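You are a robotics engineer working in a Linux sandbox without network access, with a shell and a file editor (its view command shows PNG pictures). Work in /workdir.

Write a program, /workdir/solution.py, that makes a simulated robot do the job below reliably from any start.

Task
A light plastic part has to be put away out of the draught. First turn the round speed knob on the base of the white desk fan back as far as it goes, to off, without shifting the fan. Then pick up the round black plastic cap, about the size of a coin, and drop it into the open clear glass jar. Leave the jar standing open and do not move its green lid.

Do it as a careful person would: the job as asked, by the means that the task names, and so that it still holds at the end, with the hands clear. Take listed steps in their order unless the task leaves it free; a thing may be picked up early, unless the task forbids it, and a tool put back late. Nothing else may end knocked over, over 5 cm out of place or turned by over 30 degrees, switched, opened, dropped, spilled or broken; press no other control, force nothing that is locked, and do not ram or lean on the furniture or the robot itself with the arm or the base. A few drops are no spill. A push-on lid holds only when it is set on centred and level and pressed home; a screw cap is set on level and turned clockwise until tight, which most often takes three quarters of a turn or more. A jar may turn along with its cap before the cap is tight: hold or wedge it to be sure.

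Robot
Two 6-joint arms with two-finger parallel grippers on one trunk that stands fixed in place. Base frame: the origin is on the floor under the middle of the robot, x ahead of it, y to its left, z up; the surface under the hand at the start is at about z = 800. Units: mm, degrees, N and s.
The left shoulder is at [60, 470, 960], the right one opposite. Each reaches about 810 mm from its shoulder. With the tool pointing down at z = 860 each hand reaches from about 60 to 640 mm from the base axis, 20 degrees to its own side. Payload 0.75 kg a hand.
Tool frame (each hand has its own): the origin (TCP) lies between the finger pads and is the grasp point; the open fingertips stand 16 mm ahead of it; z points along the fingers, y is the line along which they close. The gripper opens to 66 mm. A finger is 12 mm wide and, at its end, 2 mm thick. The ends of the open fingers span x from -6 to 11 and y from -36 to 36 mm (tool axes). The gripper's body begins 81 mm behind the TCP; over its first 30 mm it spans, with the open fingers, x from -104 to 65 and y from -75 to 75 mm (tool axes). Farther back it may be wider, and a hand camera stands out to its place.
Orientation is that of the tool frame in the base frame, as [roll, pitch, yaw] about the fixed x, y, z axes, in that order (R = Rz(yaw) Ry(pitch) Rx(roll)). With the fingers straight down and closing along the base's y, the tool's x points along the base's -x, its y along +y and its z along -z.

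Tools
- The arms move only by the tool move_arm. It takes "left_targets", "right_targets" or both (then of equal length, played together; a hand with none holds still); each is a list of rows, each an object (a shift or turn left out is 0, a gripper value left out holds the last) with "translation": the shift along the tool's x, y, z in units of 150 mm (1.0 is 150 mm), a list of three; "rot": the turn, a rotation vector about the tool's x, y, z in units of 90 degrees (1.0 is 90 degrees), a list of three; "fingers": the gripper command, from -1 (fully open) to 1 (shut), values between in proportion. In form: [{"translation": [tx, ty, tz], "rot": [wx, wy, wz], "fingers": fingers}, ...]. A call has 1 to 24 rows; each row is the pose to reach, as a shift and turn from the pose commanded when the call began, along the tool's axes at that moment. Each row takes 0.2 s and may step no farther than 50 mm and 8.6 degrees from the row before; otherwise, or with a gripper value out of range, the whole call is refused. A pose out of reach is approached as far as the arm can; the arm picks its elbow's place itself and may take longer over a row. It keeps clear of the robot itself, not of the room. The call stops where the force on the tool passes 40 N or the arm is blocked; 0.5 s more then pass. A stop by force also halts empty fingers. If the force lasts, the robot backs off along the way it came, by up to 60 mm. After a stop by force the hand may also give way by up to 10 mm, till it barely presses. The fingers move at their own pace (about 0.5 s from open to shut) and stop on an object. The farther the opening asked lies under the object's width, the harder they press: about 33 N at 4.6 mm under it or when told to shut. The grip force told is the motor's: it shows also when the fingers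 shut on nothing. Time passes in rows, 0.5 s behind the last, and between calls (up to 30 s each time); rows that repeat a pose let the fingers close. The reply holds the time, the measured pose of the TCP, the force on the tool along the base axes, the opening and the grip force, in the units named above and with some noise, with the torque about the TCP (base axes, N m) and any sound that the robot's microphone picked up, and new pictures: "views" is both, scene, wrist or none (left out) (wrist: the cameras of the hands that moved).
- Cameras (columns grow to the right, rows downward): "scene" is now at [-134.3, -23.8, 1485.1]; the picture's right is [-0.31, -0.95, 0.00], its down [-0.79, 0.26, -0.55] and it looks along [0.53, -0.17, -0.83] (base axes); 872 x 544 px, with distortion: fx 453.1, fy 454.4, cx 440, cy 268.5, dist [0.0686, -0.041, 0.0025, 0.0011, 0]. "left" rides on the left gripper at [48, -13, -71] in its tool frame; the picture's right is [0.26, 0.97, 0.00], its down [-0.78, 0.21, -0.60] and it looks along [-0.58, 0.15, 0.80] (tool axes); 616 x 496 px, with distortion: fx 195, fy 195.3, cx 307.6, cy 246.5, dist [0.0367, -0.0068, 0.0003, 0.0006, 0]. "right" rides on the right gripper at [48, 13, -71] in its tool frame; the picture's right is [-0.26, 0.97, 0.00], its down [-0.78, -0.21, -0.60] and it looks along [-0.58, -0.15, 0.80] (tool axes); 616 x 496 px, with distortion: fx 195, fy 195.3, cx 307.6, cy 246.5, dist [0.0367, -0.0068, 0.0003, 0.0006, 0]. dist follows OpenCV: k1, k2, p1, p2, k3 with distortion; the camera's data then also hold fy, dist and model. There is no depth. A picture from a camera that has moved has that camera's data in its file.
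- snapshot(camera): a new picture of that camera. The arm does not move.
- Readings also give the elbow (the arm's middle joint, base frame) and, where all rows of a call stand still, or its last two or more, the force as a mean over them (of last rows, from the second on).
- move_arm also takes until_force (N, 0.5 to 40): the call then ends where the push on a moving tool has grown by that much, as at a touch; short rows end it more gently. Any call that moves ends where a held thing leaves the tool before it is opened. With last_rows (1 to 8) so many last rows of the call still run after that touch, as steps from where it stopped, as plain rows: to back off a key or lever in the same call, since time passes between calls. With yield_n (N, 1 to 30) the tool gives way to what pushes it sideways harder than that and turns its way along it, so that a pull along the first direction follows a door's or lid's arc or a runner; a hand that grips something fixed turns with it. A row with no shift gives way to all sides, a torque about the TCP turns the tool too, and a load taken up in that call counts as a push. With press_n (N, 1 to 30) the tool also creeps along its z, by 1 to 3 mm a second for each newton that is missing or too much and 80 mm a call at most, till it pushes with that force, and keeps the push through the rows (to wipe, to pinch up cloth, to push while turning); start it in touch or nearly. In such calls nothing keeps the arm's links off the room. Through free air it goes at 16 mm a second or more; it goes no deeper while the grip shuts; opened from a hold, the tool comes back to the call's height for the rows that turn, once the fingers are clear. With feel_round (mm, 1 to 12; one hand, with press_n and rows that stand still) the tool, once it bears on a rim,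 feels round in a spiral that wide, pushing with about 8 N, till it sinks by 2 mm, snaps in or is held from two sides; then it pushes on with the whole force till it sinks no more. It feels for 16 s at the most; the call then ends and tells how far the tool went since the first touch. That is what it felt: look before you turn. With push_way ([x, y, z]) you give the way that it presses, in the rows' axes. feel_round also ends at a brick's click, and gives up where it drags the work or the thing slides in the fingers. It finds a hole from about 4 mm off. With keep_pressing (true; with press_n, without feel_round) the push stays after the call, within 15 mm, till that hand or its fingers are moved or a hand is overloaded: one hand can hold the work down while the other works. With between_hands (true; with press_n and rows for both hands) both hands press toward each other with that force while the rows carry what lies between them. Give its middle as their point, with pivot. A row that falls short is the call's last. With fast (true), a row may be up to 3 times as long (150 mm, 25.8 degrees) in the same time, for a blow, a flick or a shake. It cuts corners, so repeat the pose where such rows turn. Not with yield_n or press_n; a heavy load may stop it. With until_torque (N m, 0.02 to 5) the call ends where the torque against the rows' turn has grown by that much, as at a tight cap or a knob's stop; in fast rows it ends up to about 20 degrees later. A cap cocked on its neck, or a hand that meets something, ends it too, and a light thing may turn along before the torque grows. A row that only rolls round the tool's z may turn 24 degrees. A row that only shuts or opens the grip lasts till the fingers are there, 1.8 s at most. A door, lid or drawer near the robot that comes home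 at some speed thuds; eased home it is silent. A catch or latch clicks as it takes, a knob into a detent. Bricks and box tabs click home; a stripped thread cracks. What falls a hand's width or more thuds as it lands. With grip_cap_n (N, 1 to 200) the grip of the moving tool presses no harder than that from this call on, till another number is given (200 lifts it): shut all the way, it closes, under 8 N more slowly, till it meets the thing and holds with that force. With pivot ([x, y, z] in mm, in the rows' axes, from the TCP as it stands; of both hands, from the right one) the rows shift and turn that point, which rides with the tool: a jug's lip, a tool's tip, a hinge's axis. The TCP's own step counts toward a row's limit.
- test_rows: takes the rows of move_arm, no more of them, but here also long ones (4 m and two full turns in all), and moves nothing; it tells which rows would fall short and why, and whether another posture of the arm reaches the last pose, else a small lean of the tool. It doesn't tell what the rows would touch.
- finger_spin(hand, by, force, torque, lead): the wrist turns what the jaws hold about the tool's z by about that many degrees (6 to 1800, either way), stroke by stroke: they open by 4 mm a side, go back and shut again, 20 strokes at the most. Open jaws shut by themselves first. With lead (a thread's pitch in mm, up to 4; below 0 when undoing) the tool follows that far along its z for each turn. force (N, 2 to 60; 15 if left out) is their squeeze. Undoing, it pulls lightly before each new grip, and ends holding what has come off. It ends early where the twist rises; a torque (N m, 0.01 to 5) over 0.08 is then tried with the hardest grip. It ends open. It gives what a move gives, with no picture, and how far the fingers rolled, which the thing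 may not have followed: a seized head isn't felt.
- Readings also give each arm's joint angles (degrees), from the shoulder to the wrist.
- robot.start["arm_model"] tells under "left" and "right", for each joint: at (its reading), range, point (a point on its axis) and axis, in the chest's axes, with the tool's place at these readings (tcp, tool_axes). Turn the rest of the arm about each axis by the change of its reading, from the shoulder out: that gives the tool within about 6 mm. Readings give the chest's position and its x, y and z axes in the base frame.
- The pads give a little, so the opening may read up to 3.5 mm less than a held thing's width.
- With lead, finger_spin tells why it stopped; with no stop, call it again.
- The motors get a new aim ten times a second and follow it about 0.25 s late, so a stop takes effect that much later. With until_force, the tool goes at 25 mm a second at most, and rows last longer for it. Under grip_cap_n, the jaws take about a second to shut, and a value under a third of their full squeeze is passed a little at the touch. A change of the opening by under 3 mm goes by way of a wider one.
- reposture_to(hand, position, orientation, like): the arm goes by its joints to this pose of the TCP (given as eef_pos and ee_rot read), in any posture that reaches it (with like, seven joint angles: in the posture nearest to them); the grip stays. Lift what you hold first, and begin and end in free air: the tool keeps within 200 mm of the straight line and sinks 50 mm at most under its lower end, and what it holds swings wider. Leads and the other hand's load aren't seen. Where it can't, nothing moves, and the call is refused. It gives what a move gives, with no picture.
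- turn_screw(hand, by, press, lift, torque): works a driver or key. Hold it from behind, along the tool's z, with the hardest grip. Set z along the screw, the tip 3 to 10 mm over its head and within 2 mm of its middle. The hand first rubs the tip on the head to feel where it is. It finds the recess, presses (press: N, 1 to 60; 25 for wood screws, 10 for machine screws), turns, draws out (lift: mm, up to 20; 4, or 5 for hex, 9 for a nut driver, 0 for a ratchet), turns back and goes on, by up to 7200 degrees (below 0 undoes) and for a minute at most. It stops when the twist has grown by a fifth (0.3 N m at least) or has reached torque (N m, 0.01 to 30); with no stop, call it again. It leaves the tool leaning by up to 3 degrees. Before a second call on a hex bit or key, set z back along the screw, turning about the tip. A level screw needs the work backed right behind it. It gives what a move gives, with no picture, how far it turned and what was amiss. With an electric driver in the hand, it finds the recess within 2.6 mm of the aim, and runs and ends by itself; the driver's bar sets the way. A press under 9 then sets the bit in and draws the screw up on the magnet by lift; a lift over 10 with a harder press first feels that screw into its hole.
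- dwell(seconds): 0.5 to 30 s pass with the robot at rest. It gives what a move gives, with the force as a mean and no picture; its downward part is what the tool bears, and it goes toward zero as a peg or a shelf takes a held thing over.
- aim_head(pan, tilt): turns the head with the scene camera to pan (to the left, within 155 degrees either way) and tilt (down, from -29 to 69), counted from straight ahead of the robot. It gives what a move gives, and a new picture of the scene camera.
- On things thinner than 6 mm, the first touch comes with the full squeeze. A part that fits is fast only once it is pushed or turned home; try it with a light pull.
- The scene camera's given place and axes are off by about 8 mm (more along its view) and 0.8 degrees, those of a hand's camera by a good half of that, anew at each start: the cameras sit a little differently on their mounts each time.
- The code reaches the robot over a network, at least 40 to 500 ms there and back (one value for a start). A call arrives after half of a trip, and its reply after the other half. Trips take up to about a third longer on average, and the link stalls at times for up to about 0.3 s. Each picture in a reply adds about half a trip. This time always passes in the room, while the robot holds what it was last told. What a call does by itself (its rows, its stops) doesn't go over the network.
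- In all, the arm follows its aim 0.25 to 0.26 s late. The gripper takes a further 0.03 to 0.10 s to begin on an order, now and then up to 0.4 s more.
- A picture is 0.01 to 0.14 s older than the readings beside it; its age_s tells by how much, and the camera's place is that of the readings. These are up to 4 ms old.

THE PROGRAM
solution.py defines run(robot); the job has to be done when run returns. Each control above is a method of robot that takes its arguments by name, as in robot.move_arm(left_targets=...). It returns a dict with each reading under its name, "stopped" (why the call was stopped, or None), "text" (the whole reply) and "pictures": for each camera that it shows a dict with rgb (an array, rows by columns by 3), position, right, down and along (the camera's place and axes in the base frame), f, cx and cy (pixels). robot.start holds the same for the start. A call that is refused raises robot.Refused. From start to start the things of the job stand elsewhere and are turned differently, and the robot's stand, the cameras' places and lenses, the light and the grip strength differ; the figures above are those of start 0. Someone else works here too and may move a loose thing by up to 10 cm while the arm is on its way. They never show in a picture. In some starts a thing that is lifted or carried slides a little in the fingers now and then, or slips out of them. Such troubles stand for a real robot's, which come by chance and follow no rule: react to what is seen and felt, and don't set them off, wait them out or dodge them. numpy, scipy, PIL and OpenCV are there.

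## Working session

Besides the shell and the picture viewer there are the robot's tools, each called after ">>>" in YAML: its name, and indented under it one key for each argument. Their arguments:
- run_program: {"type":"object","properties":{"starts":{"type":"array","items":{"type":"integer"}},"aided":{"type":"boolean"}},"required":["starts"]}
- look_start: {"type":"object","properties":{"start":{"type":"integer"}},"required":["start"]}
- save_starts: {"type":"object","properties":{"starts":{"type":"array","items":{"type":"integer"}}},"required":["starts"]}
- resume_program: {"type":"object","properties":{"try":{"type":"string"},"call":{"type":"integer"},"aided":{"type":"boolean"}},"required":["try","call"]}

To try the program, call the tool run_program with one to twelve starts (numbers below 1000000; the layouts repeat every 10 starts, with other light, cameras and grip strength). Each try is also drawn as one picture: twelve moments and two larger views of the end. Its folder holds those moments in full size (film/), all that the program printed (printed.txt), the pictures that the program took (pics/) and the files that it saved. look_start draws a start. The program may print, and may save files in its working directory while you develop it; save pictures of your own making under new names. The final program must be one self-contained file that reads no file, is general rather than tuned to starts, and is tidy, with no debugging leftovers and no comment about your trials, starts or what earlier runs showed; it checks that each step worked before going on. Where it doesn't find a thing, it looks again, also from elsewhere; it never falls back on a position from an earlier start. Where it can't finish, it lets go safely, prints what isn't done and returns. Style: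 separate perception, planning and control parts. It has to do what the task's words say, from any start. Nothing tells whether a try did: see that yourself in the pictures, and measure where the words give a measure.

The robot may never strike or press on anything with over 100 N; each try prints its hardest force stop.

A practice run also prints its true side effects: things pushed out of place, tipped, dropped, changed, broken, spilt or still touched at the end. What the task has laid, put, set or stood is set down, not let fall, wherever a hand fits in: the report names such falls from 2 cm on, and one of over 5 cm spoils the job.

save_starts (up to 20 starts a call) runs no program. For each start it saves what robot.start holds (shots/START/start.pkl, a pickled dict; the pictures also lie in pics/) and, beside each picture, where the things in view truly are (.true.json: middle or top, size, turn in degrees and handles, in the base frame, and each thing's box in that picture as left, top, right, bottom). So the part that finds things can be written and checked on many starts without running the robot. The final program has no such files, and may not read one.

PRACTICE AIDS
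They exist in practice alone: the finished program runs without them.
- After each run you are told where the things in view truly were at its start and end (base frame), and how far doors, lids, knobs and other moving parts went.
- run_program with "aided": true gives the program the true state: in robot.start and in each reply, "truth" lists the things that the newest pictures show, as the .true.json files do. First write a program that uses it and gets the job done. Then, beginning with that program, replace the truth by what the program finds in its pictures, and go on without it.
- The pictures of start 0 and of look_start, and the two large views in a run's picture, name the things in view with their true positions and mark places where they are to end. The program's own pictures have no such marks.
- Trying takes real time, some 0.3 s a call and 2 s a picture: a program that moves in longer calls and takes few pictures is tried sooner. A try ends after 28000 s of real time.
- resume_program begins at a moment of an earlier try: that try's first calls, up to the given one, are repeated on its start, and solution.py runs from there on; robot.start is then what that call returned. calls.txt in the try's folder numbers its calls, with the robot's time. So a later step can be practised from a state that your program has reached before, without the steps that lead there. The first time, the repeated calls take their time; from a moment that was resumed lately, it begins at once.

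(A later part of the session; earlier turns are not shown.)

>>> run_program:
  starts: [1,2,3,4,5,6,7,8,9]
  aided: true

```text
start 1: the program ran to its end; ended at 328 s after 154 calls; force stops 2, the hardest at 40 N; side effects: screw jar was pushed out of place; screw jar is still touched; screw jar does not stay where it was left; hinge cap does not stay where it was left; picture: runs/006_start1/film.png
truly, at the start (base frame, mm): desk fan speed dial middle [480.0, -210.0, 847.0], turned to 80.0 degrees (shut 0.0, open 120.0); hinge cap middle [434.0, -59.0, 805.0], turned 25.0 degrees; nut jar middle [371.0, 10.0, 844.0], turned -56.0 degrees; desk fan vanes middle [480.0, -238.0, 1065.0], turned to 18329.6 degrees (shut 0.0, open 180.0); lid middle [380.0, 180.0, 807.0], turned -90.0 degrees; desk fan middle [480.0, -280.0, 999.0], turned 180.0 degrees; spray bottle trigger middle [350.0, 389.0, 1025.0], turned to -0.0 degrees (shut 0.0, open 20.0); spray bottle middle [350.0, 352.0, 935.0], turned -90.0 degrees; kitchen scale middle [558.0, 80.0, 809.0], turned 0.0 degrees; cleaning brush middle [515.0, 270.0, 817.0], turned -78.0 degrees; kitchen scale tare button middle [613.0, -6.0, 819.0], slid to -0.0 (shut 0.0, open 2.0)
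truly, at the end (base frame, mm): hinge cap middle [326.0, 26.0, 841.0], turned 99.0 degrees; nut jar middle [341.0, 20.0, 878.0], turned 9.0 degrees; lid middle [380.0, 180.0, 807.0], turned -90.0 degrees; spray bottle trigger middle [350.0, 389.0, 1025.0], turned to -0.0 degrees (shut 0.0, open 20.0); kitchen scale middle [558.0, 80.0, 809.0], turned 0.0 degrees; kitchen scale tare button middle [613.0, -6.0, 819.0], slid to -0.0 (shut 0.0, open 2.0); spray bottle middle [350.0, 352.0, 935.0], turned -90.0 degrees; cleaning brush middle [515.0, 270.0, 817.0], turned -78.0 degrees; desk fan vanes middle [481.0, -238.0, 1065.0], turned to 379364.9 degrees (shut 0.0, open 180.0); desk fan middle [480.0, -280.0, 999.0], turned 180.0 degrees; test probe middle [677.0, 3.0, 806.0], turned -95.0 degrees; lid middle [610.0, 300.0, 847.0], turned -120.0 degrees; test probe middle [716.0, 43.0, 806.0], turned -86.0 degrees; flux jar middle [610.0, 300.0, 825.0], turned -120.0 degrees; cleaning rag middle [373.0, 598.0, 801.0], its own corners [[266.0, 695.0, 801.0], [274.0, 497.0, 801.0], [473.0, 505.0, 801.0], [465.0, 702.0, 801.0]], 100% lying open; cross-head terminal screw middle [523.0, 394.0, 828.0], turned to 0.0 degrees (shut 0.0, open 340.0)
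truly, parts that move: desk fan speed dial turns from 0 (shut) to 120 (open) degrees: 80 at the start, -0 to 80.3 on the way, -0 at the end; desk fan vanes turns from 0 (shut) to 180 (open) degrees: 18329.6 at the start, 18329.6 to 379365 on the way, 379365 at the end; spray bottle trigger turns from 0 (shut) to 20 (open) degrees: -0 at the start, -0 to -0 on the way, -0 at the end; kitchen scale tare button slides from 0 (shut) to 2 (open) mm: -0 at the start, -0 to -0 on the way, -0 at the end; slotted terminal screw turns from 0 (shut) to 340 (open) degrees: 0 at the start, 0 to 0 on the way, 0 at the end; cross-head terminal screw turns from 0 (shut) to 340 (open) degrees: 0 at the start, 0 to 0 on the way, 0 at the end; top right small parts cabinet drawer slides from 0 (shut) to 117 (open) mm: 0 at the start, 0 to 0 on the way, 0 at the end; middle right small parts cabinet drawer slides from 0 (shut) to 117 (open) mm: 0 at the start, 0 to 0 on the way, 0 at the end
Trying again: stopped in row 1 (right hand): the force on the tool passed its limit at 40 N (the readings are from after the stop); the commanded pose is now the measured one.
Not done, because stopped in row 4 (right hand): the force on the tool passed its limit at 40 N (the readings are from after the stop); the commanded pose is now the measured one: .

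start 2: the program ran to its end; ended at 304 s after 152 calls; force stops 0; side effects: none; picture: runs/006_start2/film.png
truly, at the start (base frame, mm): desk fan speed dial middle [480.0, -260.0, 847.0], turned to 80.0 degrees (shut 0.0, open 120.0); hinge cap middle [409.0, -166.0, 805.0], turned 172.0 degrees; nut jar middle [346.0, -53.0, 844.0], turned -64.0 degrees; desk fan vanes middle [480.0, -288.0, 1065.0], turned to 19290.7 degrees (shut 0.0, open 180.0); desk fan middle [480.0, -330.0, 999.0], turned 180.0 degrees; lid middle [380.0, 130.0, 807.0], turned -90.0 degrees; spray bottle trigger middle [350.0, 339.0, 1025.0], turned to -0.0 degrees (shut 0.0, open 20.0); spray bottle middle [350.0, 303.0, 935.0], turned -90.0 degrees; kitchen scale middle [558.0, 30.0, 809.0], turned 0.0 degrees; cleaning brush middle [515.0, 220.0, 817.0], turned -78.0 degrees; kitchen scale tare button middle [613.0, -56.0, 819.0], slid to -0.0 (shut 0.0, open 2.0); lid middle [610.0, 250.0, 847.0], turned -120.0 degrees
truly, at the end (base frame, mm): desk fan speed dial middle [480.0, -260.0, 847.0], turned to 0.0 degrees (shut 0.0, open 120.0); hinge cap middle [347.0, -49.0, 809.0], turned 159.0 degrees; nut jar middle [346.0, -53.0, 844.0], turned -64.0 degrees; spray bottle trigger middle [350.0, 339.0, 1025.0], turned to -0.0 degrees (shut 0.0, open 20.0); lid middle [380.0, 130.0, 807.0], turned -90.0 degrees; kitchen scale middle [558.0, 30.0, 809.0], turned 0.0 degrees; desk fan vanes middle [480.0, -288.0, 1065.0], turned to 326946.8 degrees (shut 0.0, open 180.0); kitchen scale tare button middle [613.0, -56.0, 819.0], slid to -0.0 (shut 0.0, open 2.0); desk fan middle [480.0, -330.0, 999.0], turned 180.0 degrees; spray bottle middle [350.0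, 303.0, 935.0], turned -90.0 degrees; cleaning brush middle [515.0, 220.0, 817.0], turned -78.0 degrees; test probe middle [677.0, -47.0, 806.0], turned -95.0 degrees; cleaning rag middle [373.0, 548.0, 801.0], its own corners [[266.0, 645.0, 801.0], [274.0, 447.0, 801.0], [473.0, 455.0, 801.0], [465.0, 652.0, 801.0]], 100% lying open; lid middle [610.0, 250.0, 847.0], turned -120.0 degrees; test probe middle [716.0, -7.0, 806.0], turned -86.0 degrees; flux jar middle [610.0, 250.0, 825.0], turned -120.0 degrees
truly, parts that move: desk fan speed dial turns from 0 (shut) to 120 (open) degrees: 80 at the start, 0 to 80.6 on the way, 0 at the end; desk fan vanes turns from 0 (shut) to 180 (open) degrees: 19290.7 at the start, 19290.7 to 326947 on the way, 326947 at the end; spray bottle trigger turns from 0 (shut) to 20 (open) degrees: -0 at the start, -0 to -0 on the way, -0 at the end; kitchen scale tare button slides from 0 (shut) to 2 (open) mm: -0 at the start, -0 to -0 on the way, -0 at the end; middle right small parts cabinet drawer slides from 0 (shut) to 117 (open) mm: 0 at the start, 0 to 0 on the way, 0 at the end; top right small parts cabinet drawer slides from 0 (shut) to 117 (open) mm: 0 at the start, 0 to 0 on the way, 0 at the end; bottom right small parts cabinet drawer slides from 0 (shut) to 117 (open) mm: 0 at the start, 0 to 0 on the way, 0 at the end; desk lamp switch slides from 0 (shut) to 2 (open) mm: -0 at the start, -0 to -0 on the way, -0 at the end
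Done: the fan is off and the cap lies in the jar.

start 3: the program ran to its end; ended at 181 s after 93 calls; force stops 0; side effects: none; picture: runs/006_start3/film.png
truly, at the start (base frame, mm): desk fan speed dial middle [480.0, -210.0, 847.0], turned to 80.0 degrees (shut 0.0, open 120.0); hinge cap middle [416.0, -7.0, 805.0], turned -62.0 degrees; nut jar middle [302.0, -29.0, 844.0], turned -161.0 degrees; desk fan vanes middle [480.0, -238.0, 1065.0], turned to 19391.9 degrees (shut 0.0, open 180.0); desk fan middle [480.0, -280.0, 999.0], turned 180.0 degrees; lid middle [380.0, 180.0, 807.0], turned -90.0 degrees; spray bottle trigger middle [350.0, 389.0, 1025.0], turned to -0.0 degrees (shut 0.0, open 20.0); spray bottle middle [350.0, 352.0, 935.0], turned -90.0 degrees; kitchen scale middle [558.0, 80.0, 809.0], turned 0.0 degrees; cleaning brush middle [515.0, 270.0, 817.0], turned -78.0 degrees; kitchen scale tare button middle [613.0, -6.0, 819.0], slid to -0.0 (shut 0.0, open 2.0)
truly, at the end (base frame, mm): desk fan speed dial middle [480.0, -210.0, 847.0], turned to -0.0 degrees (shut 0.0, open 120.0); hinge cap middle [311.0, -28.0, 809.0], turned 25.0 degrees; nut jar middle [302.0, -29.0, 844.0], turned -161.0 degrees; spray bottle trigger middle [350.0, 389.0, 1025.0], turned to -0.0 degrees (shut 0.0, open 20.0); desk fan vanes middle [480.0, -238.0, 1065.0], turned to 236763.2 degrees (shut 0.0, open 180.0); lid middle [380.0, 180.0, 807.0], turned -90.0 degrees; desk fan middle [480.0, -280.0, 999.0], turned 180.0 degrees; kitchen scale middle [558.0, 80.0, 809.0], turned 0.0 degrees; kitchen scale tare button middle [613.0, -6.0, 819.0], slid to -0.0 (shut 0.0, open 2.0); spray bottle middle [350.0, 352.0,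 935.0], turned -90.0 degrees; test probe middle [677.0, 3.0, 806.0], turned -95.0 degrees; cleaning brush middle [515.0, 270.0, 817.0], turned -78.0 degrees; cleaning rag middle [373.0, 598.0, 801.0], its own corners [[266.0, 695.0, 801.0], [274.0, 497.0, 801.0], [473.0, 505.0, 801.0], [465.0, 702.0, 801.0]], 100% lying open; test probe middle [716.0, 43.0, 806.0], turned -86.0 degrees; lid middle [610.0, 300.0, 847.0], turned -120.0 degrees
truly, parts that move: desk fan speed dial turns from 0 (shut) to 120 (open) degrees: 80 at the start, -0 to 80.4 on the way, -0 at the end; desk fan vanes turns from 0 (shut) to 180 (open) degrees: 19391.9 at the start, 19391.9 to 236763 on the way, 236763 at the end; spray bottle trigger turns from 0 (shut) to 20 (open) degrees: -0 at the start, -0 to -0 on the way, -0 at the end; kitchen scale tare button slides from 0 (shut) to 2 (open) mm: -0 at the start, -0 to -0 on the way, -0 at the end; top right small parts cabinet drawer slides from 0 (shut) to 117 (open) mm: 0 at the start, 0 to 0 on the way, 0 at the end; middle right small parts cabinet drawer slides from 0 (shut) to 117 (open) mm: 0 at the start, 0 to 0 on the way, 0 at the end; bottom right small parts cabinet drawer slides from 0 (shut) to 117 (open) mm: 0 at the start, 0 to 0 on the way, 0 at the end; desk lamp switch slides from 0 (shut) to 2 (open) mm: -0 at the start, -0 to -0 on the way, -0 at the end
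Done: the fan is off and the cap lies in the jar.

start 4: the program ran to its end; ended at 268 s after 159 calls; force stops 0; side effects: none; picture: runs/006_start4/film.png
truly, at the start (base frame, mm): desk fan speed dial middle [480.0, -260.0, 847.0], turned to 80.0 degrees (shut 0.0, open 120.0); hinge cap middle [340.0, -132.0, 805.0], turned -63.0 degrees; nut jar middle [386.0, -43.0, 844.0], turned 146.0 degrees; spray bottle trigger middle [350.0, 339.0, 1025.0], turned to -0.0 degrees (shut 0.0, open 20.0); desk fan vanes middle [480.0, -288.0, 1065.0], turned to 17090.1 degrees (shut 0.0, open 180.0); desk fan middle [480.0, -330.0, 999.0], turned 180.0 degrees; spray bottle middle [350.0, 302.0, 935.0], turned -90.0 degrees; cleaning rag middle [373.0, 548.0, 801.0], its own corners [[266.0, 645.0, 801.0], [274.0, 447.0, 801.0], [473.0, 455.0, 801.0], [465.0, 652.0, 801.0]], 100% lying open; radio board middle [535.0, 485.0, 809.0], turned -114.0 degrees; terminal block middle [525.0, 360.0, 813.0], turned -97.0 degrees; lamp driver board middle [525.0, 590.0, 809.0], turned -71.0 degrees; sooted glass fuse middle [596.0, 542.0, 803.0], turned -55.0 degrees; stripped cable end middle [632.0, 393.0, 820.0], turned -70.0 degrees; cleaning brush middle [515.0, 220.0, 817.0], turned -78.0 degrees; cable lug block middle [640.0, 370.0, 812.0], turned -70.0 degrees; lid middle [610.0, 250.0, 847.0], turned -120.0 degrees
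truly, at the end (base frame, mm): desk fan speed dial middle [480.0, -260.0, 847.0], turned to 0.0 degrees (shut 0.0, open 120.0); hinge cap middle [386.0, -43.0, 809.0], turned -60.0 degrees; nut jar middle [386.0, -43.0, 844.0], turned 146.0 degrees; spray bottle trigger middle [350.0, 339.0, 1025.0], turned to -0.0 degrees (shut 0.0, open 20.0); lid middle [380.0, 130.0, 807.0], turned -90.0 degrees; spray bottle middle [350.0, 302.0, 935.0], turned -90.0 degrees; kitchen scale middle [558.0, 30.0, 809.0], turned 0.0 degrees; desk fan vanes middle [480.0, -288.0, 1065.0], turned to 366917.3 degrees (shut 0.0, open 180.0); kitchen scale tare button middle [613.0, -56.0, 819.0], slid to -0.0 (shut 0.0, open 2.0); cleaning rag middle [373.0, 548.0, 801.0], its own corners [[266.0, 645.0, 801.0], [274.0, 447.0, 801.0], [473.0, 455.0, 801.0], [465.0, 652.0, 801.0]], 100% lying open; radio board middle [535.0, 485.0, 809.0], turned -114.0 degrees; desk fan middle [480.0, -330.0, 999.0], turned 180.0 degrees; terminal block middle [525.0, 360.0, 813.0], turned -97.0 degrees; cleaning brush middle [515.0, 220.0, 817.0], turned -78.0 degrees; lamp driver board middle [525.0, 590.0, 809.0], turned -71.0 degrees; sooted glass fuse middle [596.0, 542.0, 803.0], turned -55.0 degrees
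truly, parts that move: desk fan speed dial turns from 0 (shut) to 120 (open) degrees: 80 at the start, 0 to 80.1 on the way, 0 at the end; spray bottle trigger turns from 0 (shut) to 20 (open) degrees: -0 at the start, -0 to -0 on the way, -0 at the end; desk fan vanes turns from 0 (shut) to 180 (open) degrees: 17090.1 at the start, 17090.1 to 366917 on the way, 366917 at the end; kitchen scale tare button slides from 0 (shut) to 2 (open) mm: -0 at the start, -0 to -0 on the way, -0 at the end
Done: the fan is off and the cap lies in the jar.

start 5: the program ran to its end; ended at 252 s after 161 calls; force stops 0; side effects: none; picture: runs/006_start5/film.png
truly, at the start (base frame, mm): desk fan speed dial middle [530.0, -310.0, 847.0], turned to 80.0 degrees (shut 0.0, open 120.0); hinge cap middle [342.0, -127.0, 805.0], turned -144.0 degrees; nut jar middle [433.0, -111.0, 844.0], turned -69.0 degrees; spray bottle trigger middle [400.0, 289.0, 1025.0], turned to -0.0 degrees (shut 0.0, open 20.0); desk fan vanes middle [530.0, -338.0, 1065.0], turned to 17469.6 degrees (shut 0.0, open 180.0); spray bottle middle [400.0, 253.0, 935.0], turned -90.0 degrees; desk fan middle [530.0, -380.0, 999.0], turned 180.0 degrees; cleaning rag middle [423.0, 498.0, 801.0], its own corners [[316.0, 595.0, 801.0], [324.0, 397.0, 801.0], [523.0, 405.0, 801.0], [515.0, 602.0, 801.0]], 100% lying open; radio board middle [585.0, 435.0, 809.0], turned -114.0 degrees; lamp driver board middle [575.0, 540.0, 809.0], turned -71.0 degrees; terminal block middle [575.0, 310.0, 813.0], turned -97.0 degrees; sooted glass fuse middle [646.0, 492.0, 803.0], turned -55.0 degrees; stripped cable end middle [681.0, 343.0, 820.0], turned -70.0 degrees
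truly, at the end (base frame, mm): desk fan speed dial middle [530.0, -310.0, 847.0], turned to 0.0 degrees (shut 0.0, open 120.0); hinge cap middle [406.0, -183.0, 809.0], turned -125.0 degrees; nut jar middle [398.0, -177.0, 844.0], turned -67.0 degrees; spray bottle trigger middle [400.0, 289.0, 1025.0], turned to -0.0 degrees (shut 0.0, open 20.0); desk fan vanes middle [530.0, -338.0, 1065.0], turned to 287477.3 degrees (shut 0.0, open 180.0); desk fan middle [530.0, -380.0, 999.0], turned 180.0 degrees; lid middle [430.0, 80.0, 807.0], turned -90.0 degrees; kitchen scale middle [608.0, -20.0, 809.0], turned 0.0 degrees; kitchen scale tare button middle [663.0, -106.0, 819.0], slid to -0.0 (shut 0.0, open 2.0); spray bottle middle [400.0, 253.0, 935.0], turned -90.0 degrees; cleaning rag middle [423.0, 498.0, 801.0], its own corners [[316.0, 595.0, 801.0], [324.0, 397.0, 801.0], [523.0, 405.0, 801.0], [515.0, 602.0, 801.0]], 100% lying open; radio board middle [585.0, 435.0, 809.0], turned -114.0 degrees; lamp driver board middle [575.0, 540.0, 809.0], turned -71.0 degrees; test probe middle [727.0, -97.0, 806.0], turned -95.0 degrees; cleaning brush middle [565.0, 170.0, 817.0], turned -78.0 degrees; spares drawer middle [473.0, 80.0, 680.0], slid to 0.0 (shut 0.0, open 300.0)
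truly, parts that move: desk fan speed dial turns from 0 (shut) to 120 (open) degrees: 80 at the start, 0 to 82.7 on the way, 0 at the end; spray bottle trigger turns from 0 (shut) to 20 (open) degrees: -0 at the start, -0 to -0 on the way, -0 at the end; desk fan vanes turns from 0 (shut) to 180 (open) degrees: 17469.6 at the start, 17469.6 to 287477 on the way, 287477 at the end; kitchen scale tare button slides from 0 (shut) to 2 (open) mm: -0 at the start, -0 to -0 on the way, -0 at the end; spares drawer slides from 0 (shut) to 300 (open) mm: 0 at the start, 0 to 0 on the way, 0 at the end; middle right small parts cabinet drawer slides from 0 (shut) to 117 (open) mm: 0 at the start, 0 to 0 on the way, 0 at the end; bottom right small parts cabinet drawer slides from 0 (shut) to 117 (open) mm: 0 at the start, 0 to 0 on the way, 0 at the end; top right small parts cabinet drawer slides from 0 (shut) to 117 (open) mm: 0 at the start, 0 to 0 on the way, 0 at the end
Done: the fan is off and the cap lies in the jar.

start 6: the program ran to its end; ended at 196 s after 112 calls; force stops 0; side effects: none; picture: runs/006_start6/film.png
truly, at the start (base frame, mm): desk fan speed dial middle [480.0, -210.0, 847.0], turned to 80.0 degrees (shut 0.0, open 120.0); hinge cap middle [382.0, -45.0, 805.0], turned 116.0 degrees; nut jar middle [313.0, -39.0, 844.0], turned -121.0 degrees; desk fan vanes middle [480.0, -238.0, 1065.0], turned to 19316.0 degrees (shut 0.0, open 180.0); desk fan middle [480.0, -280.0, 999.0], turned 180.0 degrees; lid middle [380.0, 180.0, 807.0], turned -90.0 degrees; spray bottle trigger middle [350.0, 389.0, 1025.0], turned to -0.0 degrees (shut 0.0, open 20.0); spray bottle middle [350.0, 353.0, 935.0], turned -90.0 degrees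; kitchen scale middle [558.0, 80.0, 809.0], turned 0.0 degrees; cleaning brush middle [515.0, 270.0, 817.0], turned -78.0 degrees; kitchen scale tare button middle [613.0, -6.0, 819.0], slid to -0.0 (shut 0.0, open 2.0)
truly, at the end (base frame, mm): desk fan speed dial middle [480.0, -210.0, 847.0], turned to 0.0 degrees (shut 0.0, open 120.0); hinge cap middle [332.0, -41.0, 813.0], turned 130.0 degrees; nut jar middle [313.0, -39.0, 844.0], turned -121.0 degrees; spray bottle trigger middle [350.0, 389.0, 1025.0], turned to -0.0 degrees (shut 0.0, open 20.0); desk fan vanes middle [480.0, -238.0, 1065.0], turned to 221638.4 degrees (shut 0.0, open 180.0); lid middle [380.0, 180.0, 807.0], turned -90.0 degrees; desk fan middle [480.0, -280.0, 999.0], turned -180.0 degrees; spray bottle middle [350.0, 353.0, 935.0], turned -90.0 degrees; kitchen scale middle [558.0, 80.0, 809.0], turned 0.0 degrees; kitchen scale tare button middle [613.0, -6.0, 819.0], slid to -0.0 (shut 0.0, open 2.0); cleaning rag middle [373.0, 598.0, 801.0], its own corners [[266.0, 695.0, 801.0], [274.0, 497.0, 801.0], [473.0, 505.0, 801.0], [465.0, 702.0, 801.0]], 100% lying open; cleaning brush middle [515.0, 270.0, 817.0], turned -78.0 degrees; test probe middle [677.0, 3.0, 806.0], turned -95.0 degrees
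truly, parts that move: desk fan speed dial turns from 0 (shut) to 120 (open) degrees: 80 at the start, -0 to 81 on the way, 0 at the end; desk fan vanes turns from 0 (shut) to 180 (open) degrees: 19316 at the start, 19316 to 221638 on the way, 221638 at the end; spray bottle trigger turns from 0 (shut) to 20 (open) degrees: -0 at the start, -0 to -0 on the way, -0 at the end; kitchen scale tare button slides from 0 (shut) to 2 (open) mm: -0 at the start, -0 to -0 on the way, -0 at the end; top right small parts cabinet drawer slides from 0 (shut) to 117 (open) mm: 0 at the start, 0 to 0 on the way, 0 at the end; middle right small parts cabinet drawer slides from 0 (shut) to 117 (open) mm: 0 at the start, 0 to 0 on the way, 0 at the end; bottom right small parts cabinet drawer slides from 0 (shut) to 117 (open) mm: 0 at the start, 0 to 0 on the way, 0 at the end; desk lamp switch slides from 0 (shut) to 2 (open) mm: -0 at the start, -0 to -0 on the way, -0 at the end
Done: the fan is off and the cap lies in the jar.

start 7: the program ran to its end; ended at 241 s after 152 calls; force stops 0; side effects: none; picture: runs/006_start7/film.png
truly, at the start (base frame, mm): desk fan speed dial middle [530.0, -210.0, 847.0], turned to 80.0 degrees (shut 0.0, open 120.0); hinge cap middle [479.0, -10.0, 805.0], turned -72.0 degrees; nut jar middle [397.0, 79.0, 844.0], turned 9.0 degrees; desk fan vanes middle [530.0, -238.0, 1065.0], turned to 18076.6 degrees (shut 0.0, open 180.0); desk fan middle [530.0, -280.0, 999.0], turned 180.0 degrees; spray bottle trigger middle [400.0, 389.0, 1025.0], turned to -0.0 degrees (shut 0.0, open 20.0); lid middle [430.0, 180.0, 807.0], turned -90.0 degrees; spray bottle middle [400.0, 353.0, 935.0], turned -90.0 degrees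; cleaning brush middle [565.0, 270.0, 817.0], turned -78.0 degrees; kitchen scale middle [608.0, 80.0, 809.0], turned 0.0 degrees; spares drawer middle [473.0, 180.0, 680.0], slid to 0.0 (shut 0.0, open 300.0)
truly, at the end (base frame, mm): desk fan speed dial middle [530.0, -210.0, 847.0], turned to 0.0 degrees (shut 0.0, open 120.0); hinge cap middle [395.0, 79.0, 809.0], turned -68.0 degrees; nut jar middle [396.0, 79.0, 844.0], turned 10.0 degrees; spray bottle trigger middle [400.0, 389.0, 1025.0], turned to -0.0 degrees (shut 0.0, open 20.0); lid middle [430.0, 180.0, 807.0], turned -90.0 degrees; desk fan vanes middle [530.0, -238.0, 1065.0], turned to 303558.5 degrees (shut 0.0, open 180.0); kitchen scale middle [608.0, 80.0, 809.0], turned 0.0 degrees; spray bottle middle [400.0, 353.0, 935.0], turned -90.0 degrees; desk fan middle [530.0, -280.0, 999.0], turned -180.0 degrees; kitchen scale tare button middle [663.0, -6.0, 819.0], slid to -0.0 (shut 0.0, open 2.0); cleaning brush middle [565.0, 270.0, 817.0], turned -78.0 degrees; spares drawer middle [473.0, 180.0, 680.0], slid to 0.0 (shut 0.0, open 300.0); test probe middle [727.0, 3.0, 806.0], turned -95.0 degrees; cleaning rag middle [423.0, 598.0, 801.0], its own corners [[316.0, 695.0, 801.0], [324.0, 497.0, 801.0], [523.0, 505.0, 801.0], [515.0, 702.0, 801.0]], 100% lying open; lid middle [660.0, 300.0, 847.0], turned -120.0 degrees
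truly, parts that move: desk fan speed dial turns from 0 (shut) to 120 (open) degrees: 80 at the start, -0 to 80 on the way, 0 at the end; desk fan vanes turns from 0 (shut) to 180 (open) degrees: 18076.6 at the start, 18076.6 to 303558 on the way, 303558 at the end; spray bottle trigger turns from 0 (shut) to 20 (open) degrees: -0 at the start, -0 to -0 on the way, -0 at the end; spares drawer slides from 0 (shut) to 300 (open) mm: 0 at the start, 0 to 0 on the way, 0 at the end; kitchen scale tare button slides from 0 (shut) to 2 (open) mm: -0 at the start, -0 to -0 on the way, -0 at the end; middle right small parts cabinet drawer slides from 0 (shut) to 117 (open) mm: 0 at the start, 0 to 0 on the way, 0 at the end; bottom right small parts cabinet drawer slides from 0 (shut) to 117 (open) mm: 0 at the start, 0 to 0 on the way, 0 at the end; top right small parts cabinet drawer slides from 0 (shut) to 117 (open) mm: 0 at the start, 0 to 0 on the way, 0 at the end
Done: the fan is off and the cap lies in the jar.

start 8: the program ran to its end; ended at 208 s after 102 calls; force stops 0; side effects: none; picture: runs/006_start8/film.png
truly, at the start (base frame, mm): desk fan speed dial middle [530.0, -260.0, 847.0], turned to 80.0 degrees (shut 0.0, open 120.0); hinge cap middle [420.0, -185.0, 805.0], turned 138.0 degrees; nut jar middle [391.0, -92.0, 844.0], turned -59.0 degrees; spray bottle trigger middle [400.0, 339.0, 1025.0], turned to -0.0 degrees (shut 0.0, open 20.0); desk fan vanes middle [530.0, -288.0, 1065.0], turned to 17570.7 degrees (shut 0.0, open 180.0); spray bottle middle [400.0, 302.0, 935.0], turned -90.0 degrees; desk fan middle [530.0, -330.0, 999.0], turned 180.0 degrees; cleaning rag middle [423.0, 548.0, 801.0], its own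 corners [[316.0, 645.0, 801.0], [324.0, 447.0, 801.0], [523.0, 455.0, 801.0], [515.0, 652.0, 801.0]], 100% lying open; slotted terminal screw middle [577.0, 376.0, 828.0], turned to 0.0 degrees (shut 0.0, open 340.0); radio board middle [585.0, 485.0, 809.0], turned -114.0 degrees; terminal block middle [575.0, 360.0, 813.0], turned -97.0 degrees; lamp driver board middle [575.0, 590.0, 809.0], turned -71.0 degrees; stripped cable end middle [682.0, 393.0, 820.0], turned -70.0 degrees; cleaning brush middle [565.0, 220.0, 817.0], turned -78.0 degrees; lid middle [660.0, 250.0, 847.0], turned -120.0 degrees; cable lug block middle [690.0, 370.0, 812.0], turned -70.0 degrees
truly, at the end (base frame, mm): desk fan speed dial middle [530.0, -260.0, 847.0], turned to 0.0 degrees (shut 0.0, open 120.0); hinge cap middle [392.0, -89.0, 809.0], turned 141.0 degrees; nut jar middle [391.0, -92.0, 844.0], turned -59.0 degrees; spray bottle trigger middle [400.0, 339.0, 1025.0], turned to -0.0 degrees (shut 0.0, open 20.0); desk fan vanes middle [530.0, -288.0, 1065.0], turned to 245889.2 degrees (shut 0.0, open 180.0); desk fan middle [530.0, -330.0, 999.0], turned -180.0 degrees; lid middle [430.0, 130.0, 807.0], turned -90.0 degrees; spray bottle middle [400.0, 302.0, 935.0], turned -90.0 degrees; kitchen scale middle [608.0, 30.0, 809.0], turned 0.0 degrees; kitchen scale tare button middle [663.0, -56.0, 819.0], slid to -0.0 (shut 0.0, open 2.0); cleaning rag middle [423.0, 548.0, 801.0], its own corners [[316.0, 645.0, 801.0], [324.0, 447.0, 801.0], [523.0, 455.0, 801.0], [515.0, 652.0, 801.0]], 100% lying open; slotted terminal screw middle [577.0, 376.0, 828.0], turned to 0.0 degrees (shut 0.0, open 340.0); radio board middle [585.0, 485.0, 809.0], turned -114.0 degrees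; test probe middle [727.0, -47.0, 806.0], turned -95.0 degrees; terminal block middle [575.0, 360.0, 813.0], turned -97.0 degrees; lamp driver board middle [575.0, 590.0, 809.0], turned -71.0 degrees
truly, parts that move: desk fan speed dial turns from 0 (shut) to 120 (open) degrees: 80 at the start, -0 to 80 on the way, 0 at the end; spray bottle trigger turns from 0 (shut) to 20 (open) degrees: -0 at the start, -0 to -0 on the way, -0 at the end; desk fan vanes turns from 0 (shut) to 180 (open) degrees: 17570.7 at the start, 17570.7 to 245889 on the way, 245889 at the end; slotted terminal screw turns from 0 (shut) to 340 (open) degrees: 0 at the start, 0 to 0 on the way, 0 at the end; kitchen scale tare button slides from 0 (shut) to 2 (open) mm: -0 at the start, -0 to -0 on the way, -0 at the end; spares drawer slides from 0 (shut) to 300 (open) mm: 0 at the start, 0 to 0 on the way, 0 at the end; cross-head terminal screw turns from 0 (shut) to 340 (open) degrees: 0 at the start, 0 to 0 on the way, 0 at the end; middle right small parts cabinet drawer slides from 0 (shut) to 117 (open) mm: 0 at the start, 0 to 0 on the way, 0 at the end
Done: the fan is off and the cap lies in the jar.

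start 9: the program ran to its end; ended at 224 s after 130 calls; force stops 0; side effects: none; picture: runs/006_start9/film.png
truly, at the start (base frame, mm): desk fan speed dial middle [480.0, -260.0, 847.0], turned to 80.0 degrees (shut 0.0, open 120.0); hinge cap middle [321.0, -117.0, 805.0], turned 118.0 degrees; nut jar middle [370.0, -11.0, 844.0], turned -163.0 degrees; spray bottle trigger middle [350.0, 339.0, 1025.0], turned to -0.0 degrees (shut 0.0, open 20.0); desk fan vanes middle [480.0, -288.0, 1065.0], turned to 17140.7 degrees (shut 0.0, open 180.0); spray bottle middle [350.0, 302.0, 935.0], turned -90.0 degrees; cleaning rag middle [373.0, 548.0, 801.0], its own corners [[266.0, 645.0, 801.0], [274.0, 447.0, 801.0], [473.0, 455.0, 801.0], [465.0, 652.0, 801.0]], 100% lying open; radio board middle [535.0, 485.0, 809.0], turned -114.0 degrees; terminal block middle [525.0, 360.0, 813.0], turned -97.0 degrees; lamp driver board middle [525.0, 590.0, 809.0], turned -71.0 degrees; sooted glass fuse middle [596.0, 542.0, 803.0], turned -55.0 degrees; stripped cable end middle [632.0, 393.0, 820.0], turned -70.0 degrees; desk fan middle [480.0, -330.0, 999.0], turned 180.0 degrees; cable lug block middle [640.0, 370.0, 812.0], turned -70.0 degrees; cleaning brush middle [515.0, 220.0, 817.0], turned -78.0 degrees; lid middle [610.0, 250.0, 847.0], turned -120.0 degrees
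truly, at the end (base frame, mm): desk fan speed dial middle [480.0, -260.0, 847.0], turned to 0.0 degrees (shut 0.0, open 120.0); hinge cap middle [369.0, -11.0, 809.0], turned 108.0 degrees; nut jar middle [370.0, -11.0, 844.0], turned -163.0 degrees; spray bottle trigger middle [350.0, 339.0, 1025.0], turned to -0.0 degrees (shut 0.0, open 20.0); spray bottle middle [350.0, 302.0, 935.0], turned -90.0 degrees; lid middle [380.0, 130.0, 807.0], turned -90.0 degrees; cleaning rag middle [373.0, 548.0, 801.0], its own corners [[266.0, 645.0, 801.0], [274.0, 447.0, 801.0], [473.0, 455.0, 801.0], [465.0, 652.0, 801.0]], 100% lying open; slotted terminal screw middle [527.0, 376.0, 828.0], turned to 0.0 degrees (shut 0.0, open 340.0); radio board middle [535.0, 485.0, 809.0], turned -114.0 degrees; cross-head terminal screw middle [523.0, 344.0, 828.0], turned to 0.0 degrees (shut 0.0, open 340.0); stripped wire middle [535.0, 375.0, 817.0], turned -7.0 degrees; kitchen scale middle [558.0, 30.0, 809.0], turned 0.0 degrees; terminal block middle [525.0, 360.0, 813.0], turned -97.0 degrees; stripped wire middle [531.0, 343.0, 817.0], turned -7.0 degrees; lamp driver board middle [525.0, 590.0, 809.0], turned -71.0 degrees; desk fan vanes middle [480.0, -288.0, 1065.0], turned to 266355.5 degrees (shut 0.0, open 180.0)
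truly, parts that move: desk fan speed dial turns from 0 (shut) to 120 (open) degrees: 80 at the start, -0 to 80.6 on the way, 0 at the end; spray bottle trigger turns from 0 (shut) to 20 (open) degrees: -0 at the start, -0 to -0 on the way, -0 at the end; desk fan vanes turns from 0 (shut) to 180 (open) degrees: 17140.7 at the start, 17140.7 to 266356 on the way, 266356 at the end; kitchen scale tare button slides from 0 (shut) to 2 (open) mm: -0 at the start, -0 to -0 on the way, -0 at the end; slotted terminal screw turns from 0 (shut) to 340 (open) degrees: 0 at the start, 0 to 0 on the way, 0 at the end; cross-head terminal screw turns from 0 (shut) to 340 (open) degrees: 0 at the start, 0 to 0 on the way, 0 at the end
Done: the fan is off and the cap lies in the jar.
```

```bash
cd /workdir/runs && cat > ../dev/tr.sh <<'E'
#!/bin/bash
sed -e 's/\.0,/,/g; s/\.0\]/]/g; s/ mount.*//; s/switch_fan_off/sfo/; s/put_cap_away/pca/; s/located True//; s/  */ /g' /workdir/runs/$1/trace.txt
E
chmod +x ../dev/tr.sh; ../dev/tr.sh 006_start1 | sed 's/| knob[^c]*//' | tail -42
```

```text
138 t=290.0 pca>drop_cap>move>settle>trim 1 [372.9, 12.1, 908.7] w 16.2 F [-19.9, -29.8, -6.7] cap [371, 12, 899] 5 jar [371, 10, 844]
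139 t=291.2 pca>drop_cap>look>look>picture 1 [372.6, 12.6, 908.7] w 16.2 F [-18.9, -28.9, -5.1] cap [371, 13, 899] 5 jar [371, 10, 844]
 look 28 pose [380.7 -2.8 896.5 107.3 -3.8] offset [ 7.3 -13.2 3.9] twist [ 1. 1.2 -5.3]
140 t=295.0 pca>drop_cap>move>follow 2 [369.3, 8, 883.1] w 16.2 F [16.2, 26.7, 7.9] cap [368, 8, 873] 5 jar [370, 9, 845]
 lead [ 2.5 2.3 17.9] [ 1.8 -1. 0.3]
141 t=296.2 pca>drop_cap>look>look>picture 1 [369.5, 7.8, 883.1] w 16.2 F [17.3, 26.2, 5.4] cap [368, 8, 873] 5 jar [370, 9, 845]
 look 29 pose [377.7 -8.4 870.4 107.3 -4.3] offset [ 7.5 -13.9 3.4] twist [ 1.6 1.5 -5.4]
142 t=304.6 pca>drop_cap>set_fingers 1 [369.4, 7.3, 883.3] w 16.8 F [11.9, 18.6, 3.4] cap [368, 8, 873] 5 jar [370, 8, 845]
143 t=306.1 pca>drop_cap>move>follow 2 [366.9, 1.1, 892.3] w 16.8 F [-4.4, -10.2, -10.1] cap [365, 1, 882] 3 jar [367, 0, 853]
 lead [ 2.1 6.1 31. ] [ 2.8 -1.6 0. ]
144 t=307.7 pca>cap_in_jar>travel>move>follow 3 [361.8, 0.5, 883.4] w 16.8 F [16.4, 24.3, 7.6] cap [361, 1, 873] 2 jar [363, 0, 845]
 lead [-1.2 4.5 13.9] [ 1.3 -0.8 0.7]
145 t=308.9 pca>cap_in_jar>travel>move>settle>trim 1 [359.3, 4, 892.9] w 16.8 F [-15.4, -25.6, -6] cap [358, 4, 883] 2 jar [361, 3, 854]
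146 t=310.1 pca>cap_in_jar>travel>move>settle>trim 1 [360.5, 5.8, 900.4] w 16.8 F [-18.8, -28.7, -6] cap [360, 6, 890] 2 jar [362, 5, 862]
147 t=311.4 pca>cap_in_jar>travel>move>settle>trim 1 [360.5, 6.1, 899.9] w 16.8 F [-9.4, -15, -1.2] cap [360, 6, 890] 2 jar [362, 5, 861]
148 t=312.7 pca>cap_in_jar>travel>look>look>picture 1 [360.6, 6.2, 899.8] w 17.2 F [-9, -13.8, 0.6] cap [360, 6, 890] 2 jar [362, 6, 861]
 look 30 pose [369.5 -10.9 887.2 115.9 -1.6] offset [ 7.4 -14.3 3.3] twist [ 1.7 1.4 -5.3]
149 t=315.7 pca>cap_in_jar>travel>move>follow 3 [356.6, 5.6, 892.9] w 17.2 F [7.7, 11.8, 5] cap [356, 6, 883] 2 jar [358, 5, 854]
 lead [-1.5 3.9 9.5] [ 1.3 -0.3 0.6]
150 t=316.9 pca>cap_in_jar>travel>move>settle>trim 1 [354.6, 8.5, 900.1] w 17.2 F [-17.7, -28.7, -5.9] cap [354, 8, 890] 2 jar [356, 8, 861]
151 t=318.1 pca>cap_in_jar>travel>look>look>picture 1 [354.5, 8.8, 900.5] w 17.2 F [-16, -27.9, -4.6] cap [354, 9, 890] 2 jar [356, 8, 862]
 look 31 pose [363.8 -7.9 888.4 124.4 -1. ] offset [ 7.4 -14. 3.8] twist [ 1.6 1.4 -5.3]
152 t=323.5 pca>cap_in_jar>travel>move>follow 15 [329.1, 25.2, 917.4] w 17.2 F [-16.7, -31, -8.1] cap [329, 26, 908] 1 jar [332, 27, 879]
 lead [-1.6 3.4 9.7] [ 1. -0.5 0.7]
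153 t=324.8 pca>cap_in_jar>look>look>picture 1 [328.6, 25.7, 917.4] w 17.2 F [-10.9, -23.9, -4.7] cap [329, 27, 908] 1 jar [331, 28, 879]
 look 32 pose [338.5 10. 905.4 167.4 0.1] offset [ 6.6 -14.6 3.9] twist [ 1.5 1. -5.3]
 cap [300. 50.6 805. ] [-1.2 -7.2 0. ] 0.7022491693496704
154 t=328.0 withdraw>travel>move>follow 6 [335.1, 19.7, 918.6] w 17.2 F [-11.4, -20.3, -4.1] stopped in row 4 (right hand): the force on the tool passed its limit at 40 N (the readings are from after the stop); the commanded pose is now the measured one cap [327, 27, 843] 7 jar [341, 21, 880]
 TEXT time: 328.0
left_eef_pos: [238.4, 474.8, 1168.1]
left_ee_rot: [-178.8, 0.3, -179.9]
left_wrist_force: [0.2, -0.4, -0.1]
left_ft_torque: [-0.03, 0, 0.02]
left_grip_width: 66.0
left_grip_force: 0.1
left_joint angles: [-2.9, -30, 0, 96.8, 1.3, 112.9, -2.3]
left_elbow: [-38, 465, 1249.8]
right_eef_pos: [335.1, 19.7, 918.6]
right_ee_rot: [175.9, -5.8, -3]
right_wrist_force: [-11.4, -20.3, -
Not done, because stopped in row 4 (right hand): the force on the tool passed its limit at 40 N (the readings are from after the stop); the commanded pose is now the measured one: .
world (Fan(knob=array([ 491.5, -228.7, 848. ]), heading=91.39647171920733), array([302. , 51.6, 873.5]))
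```

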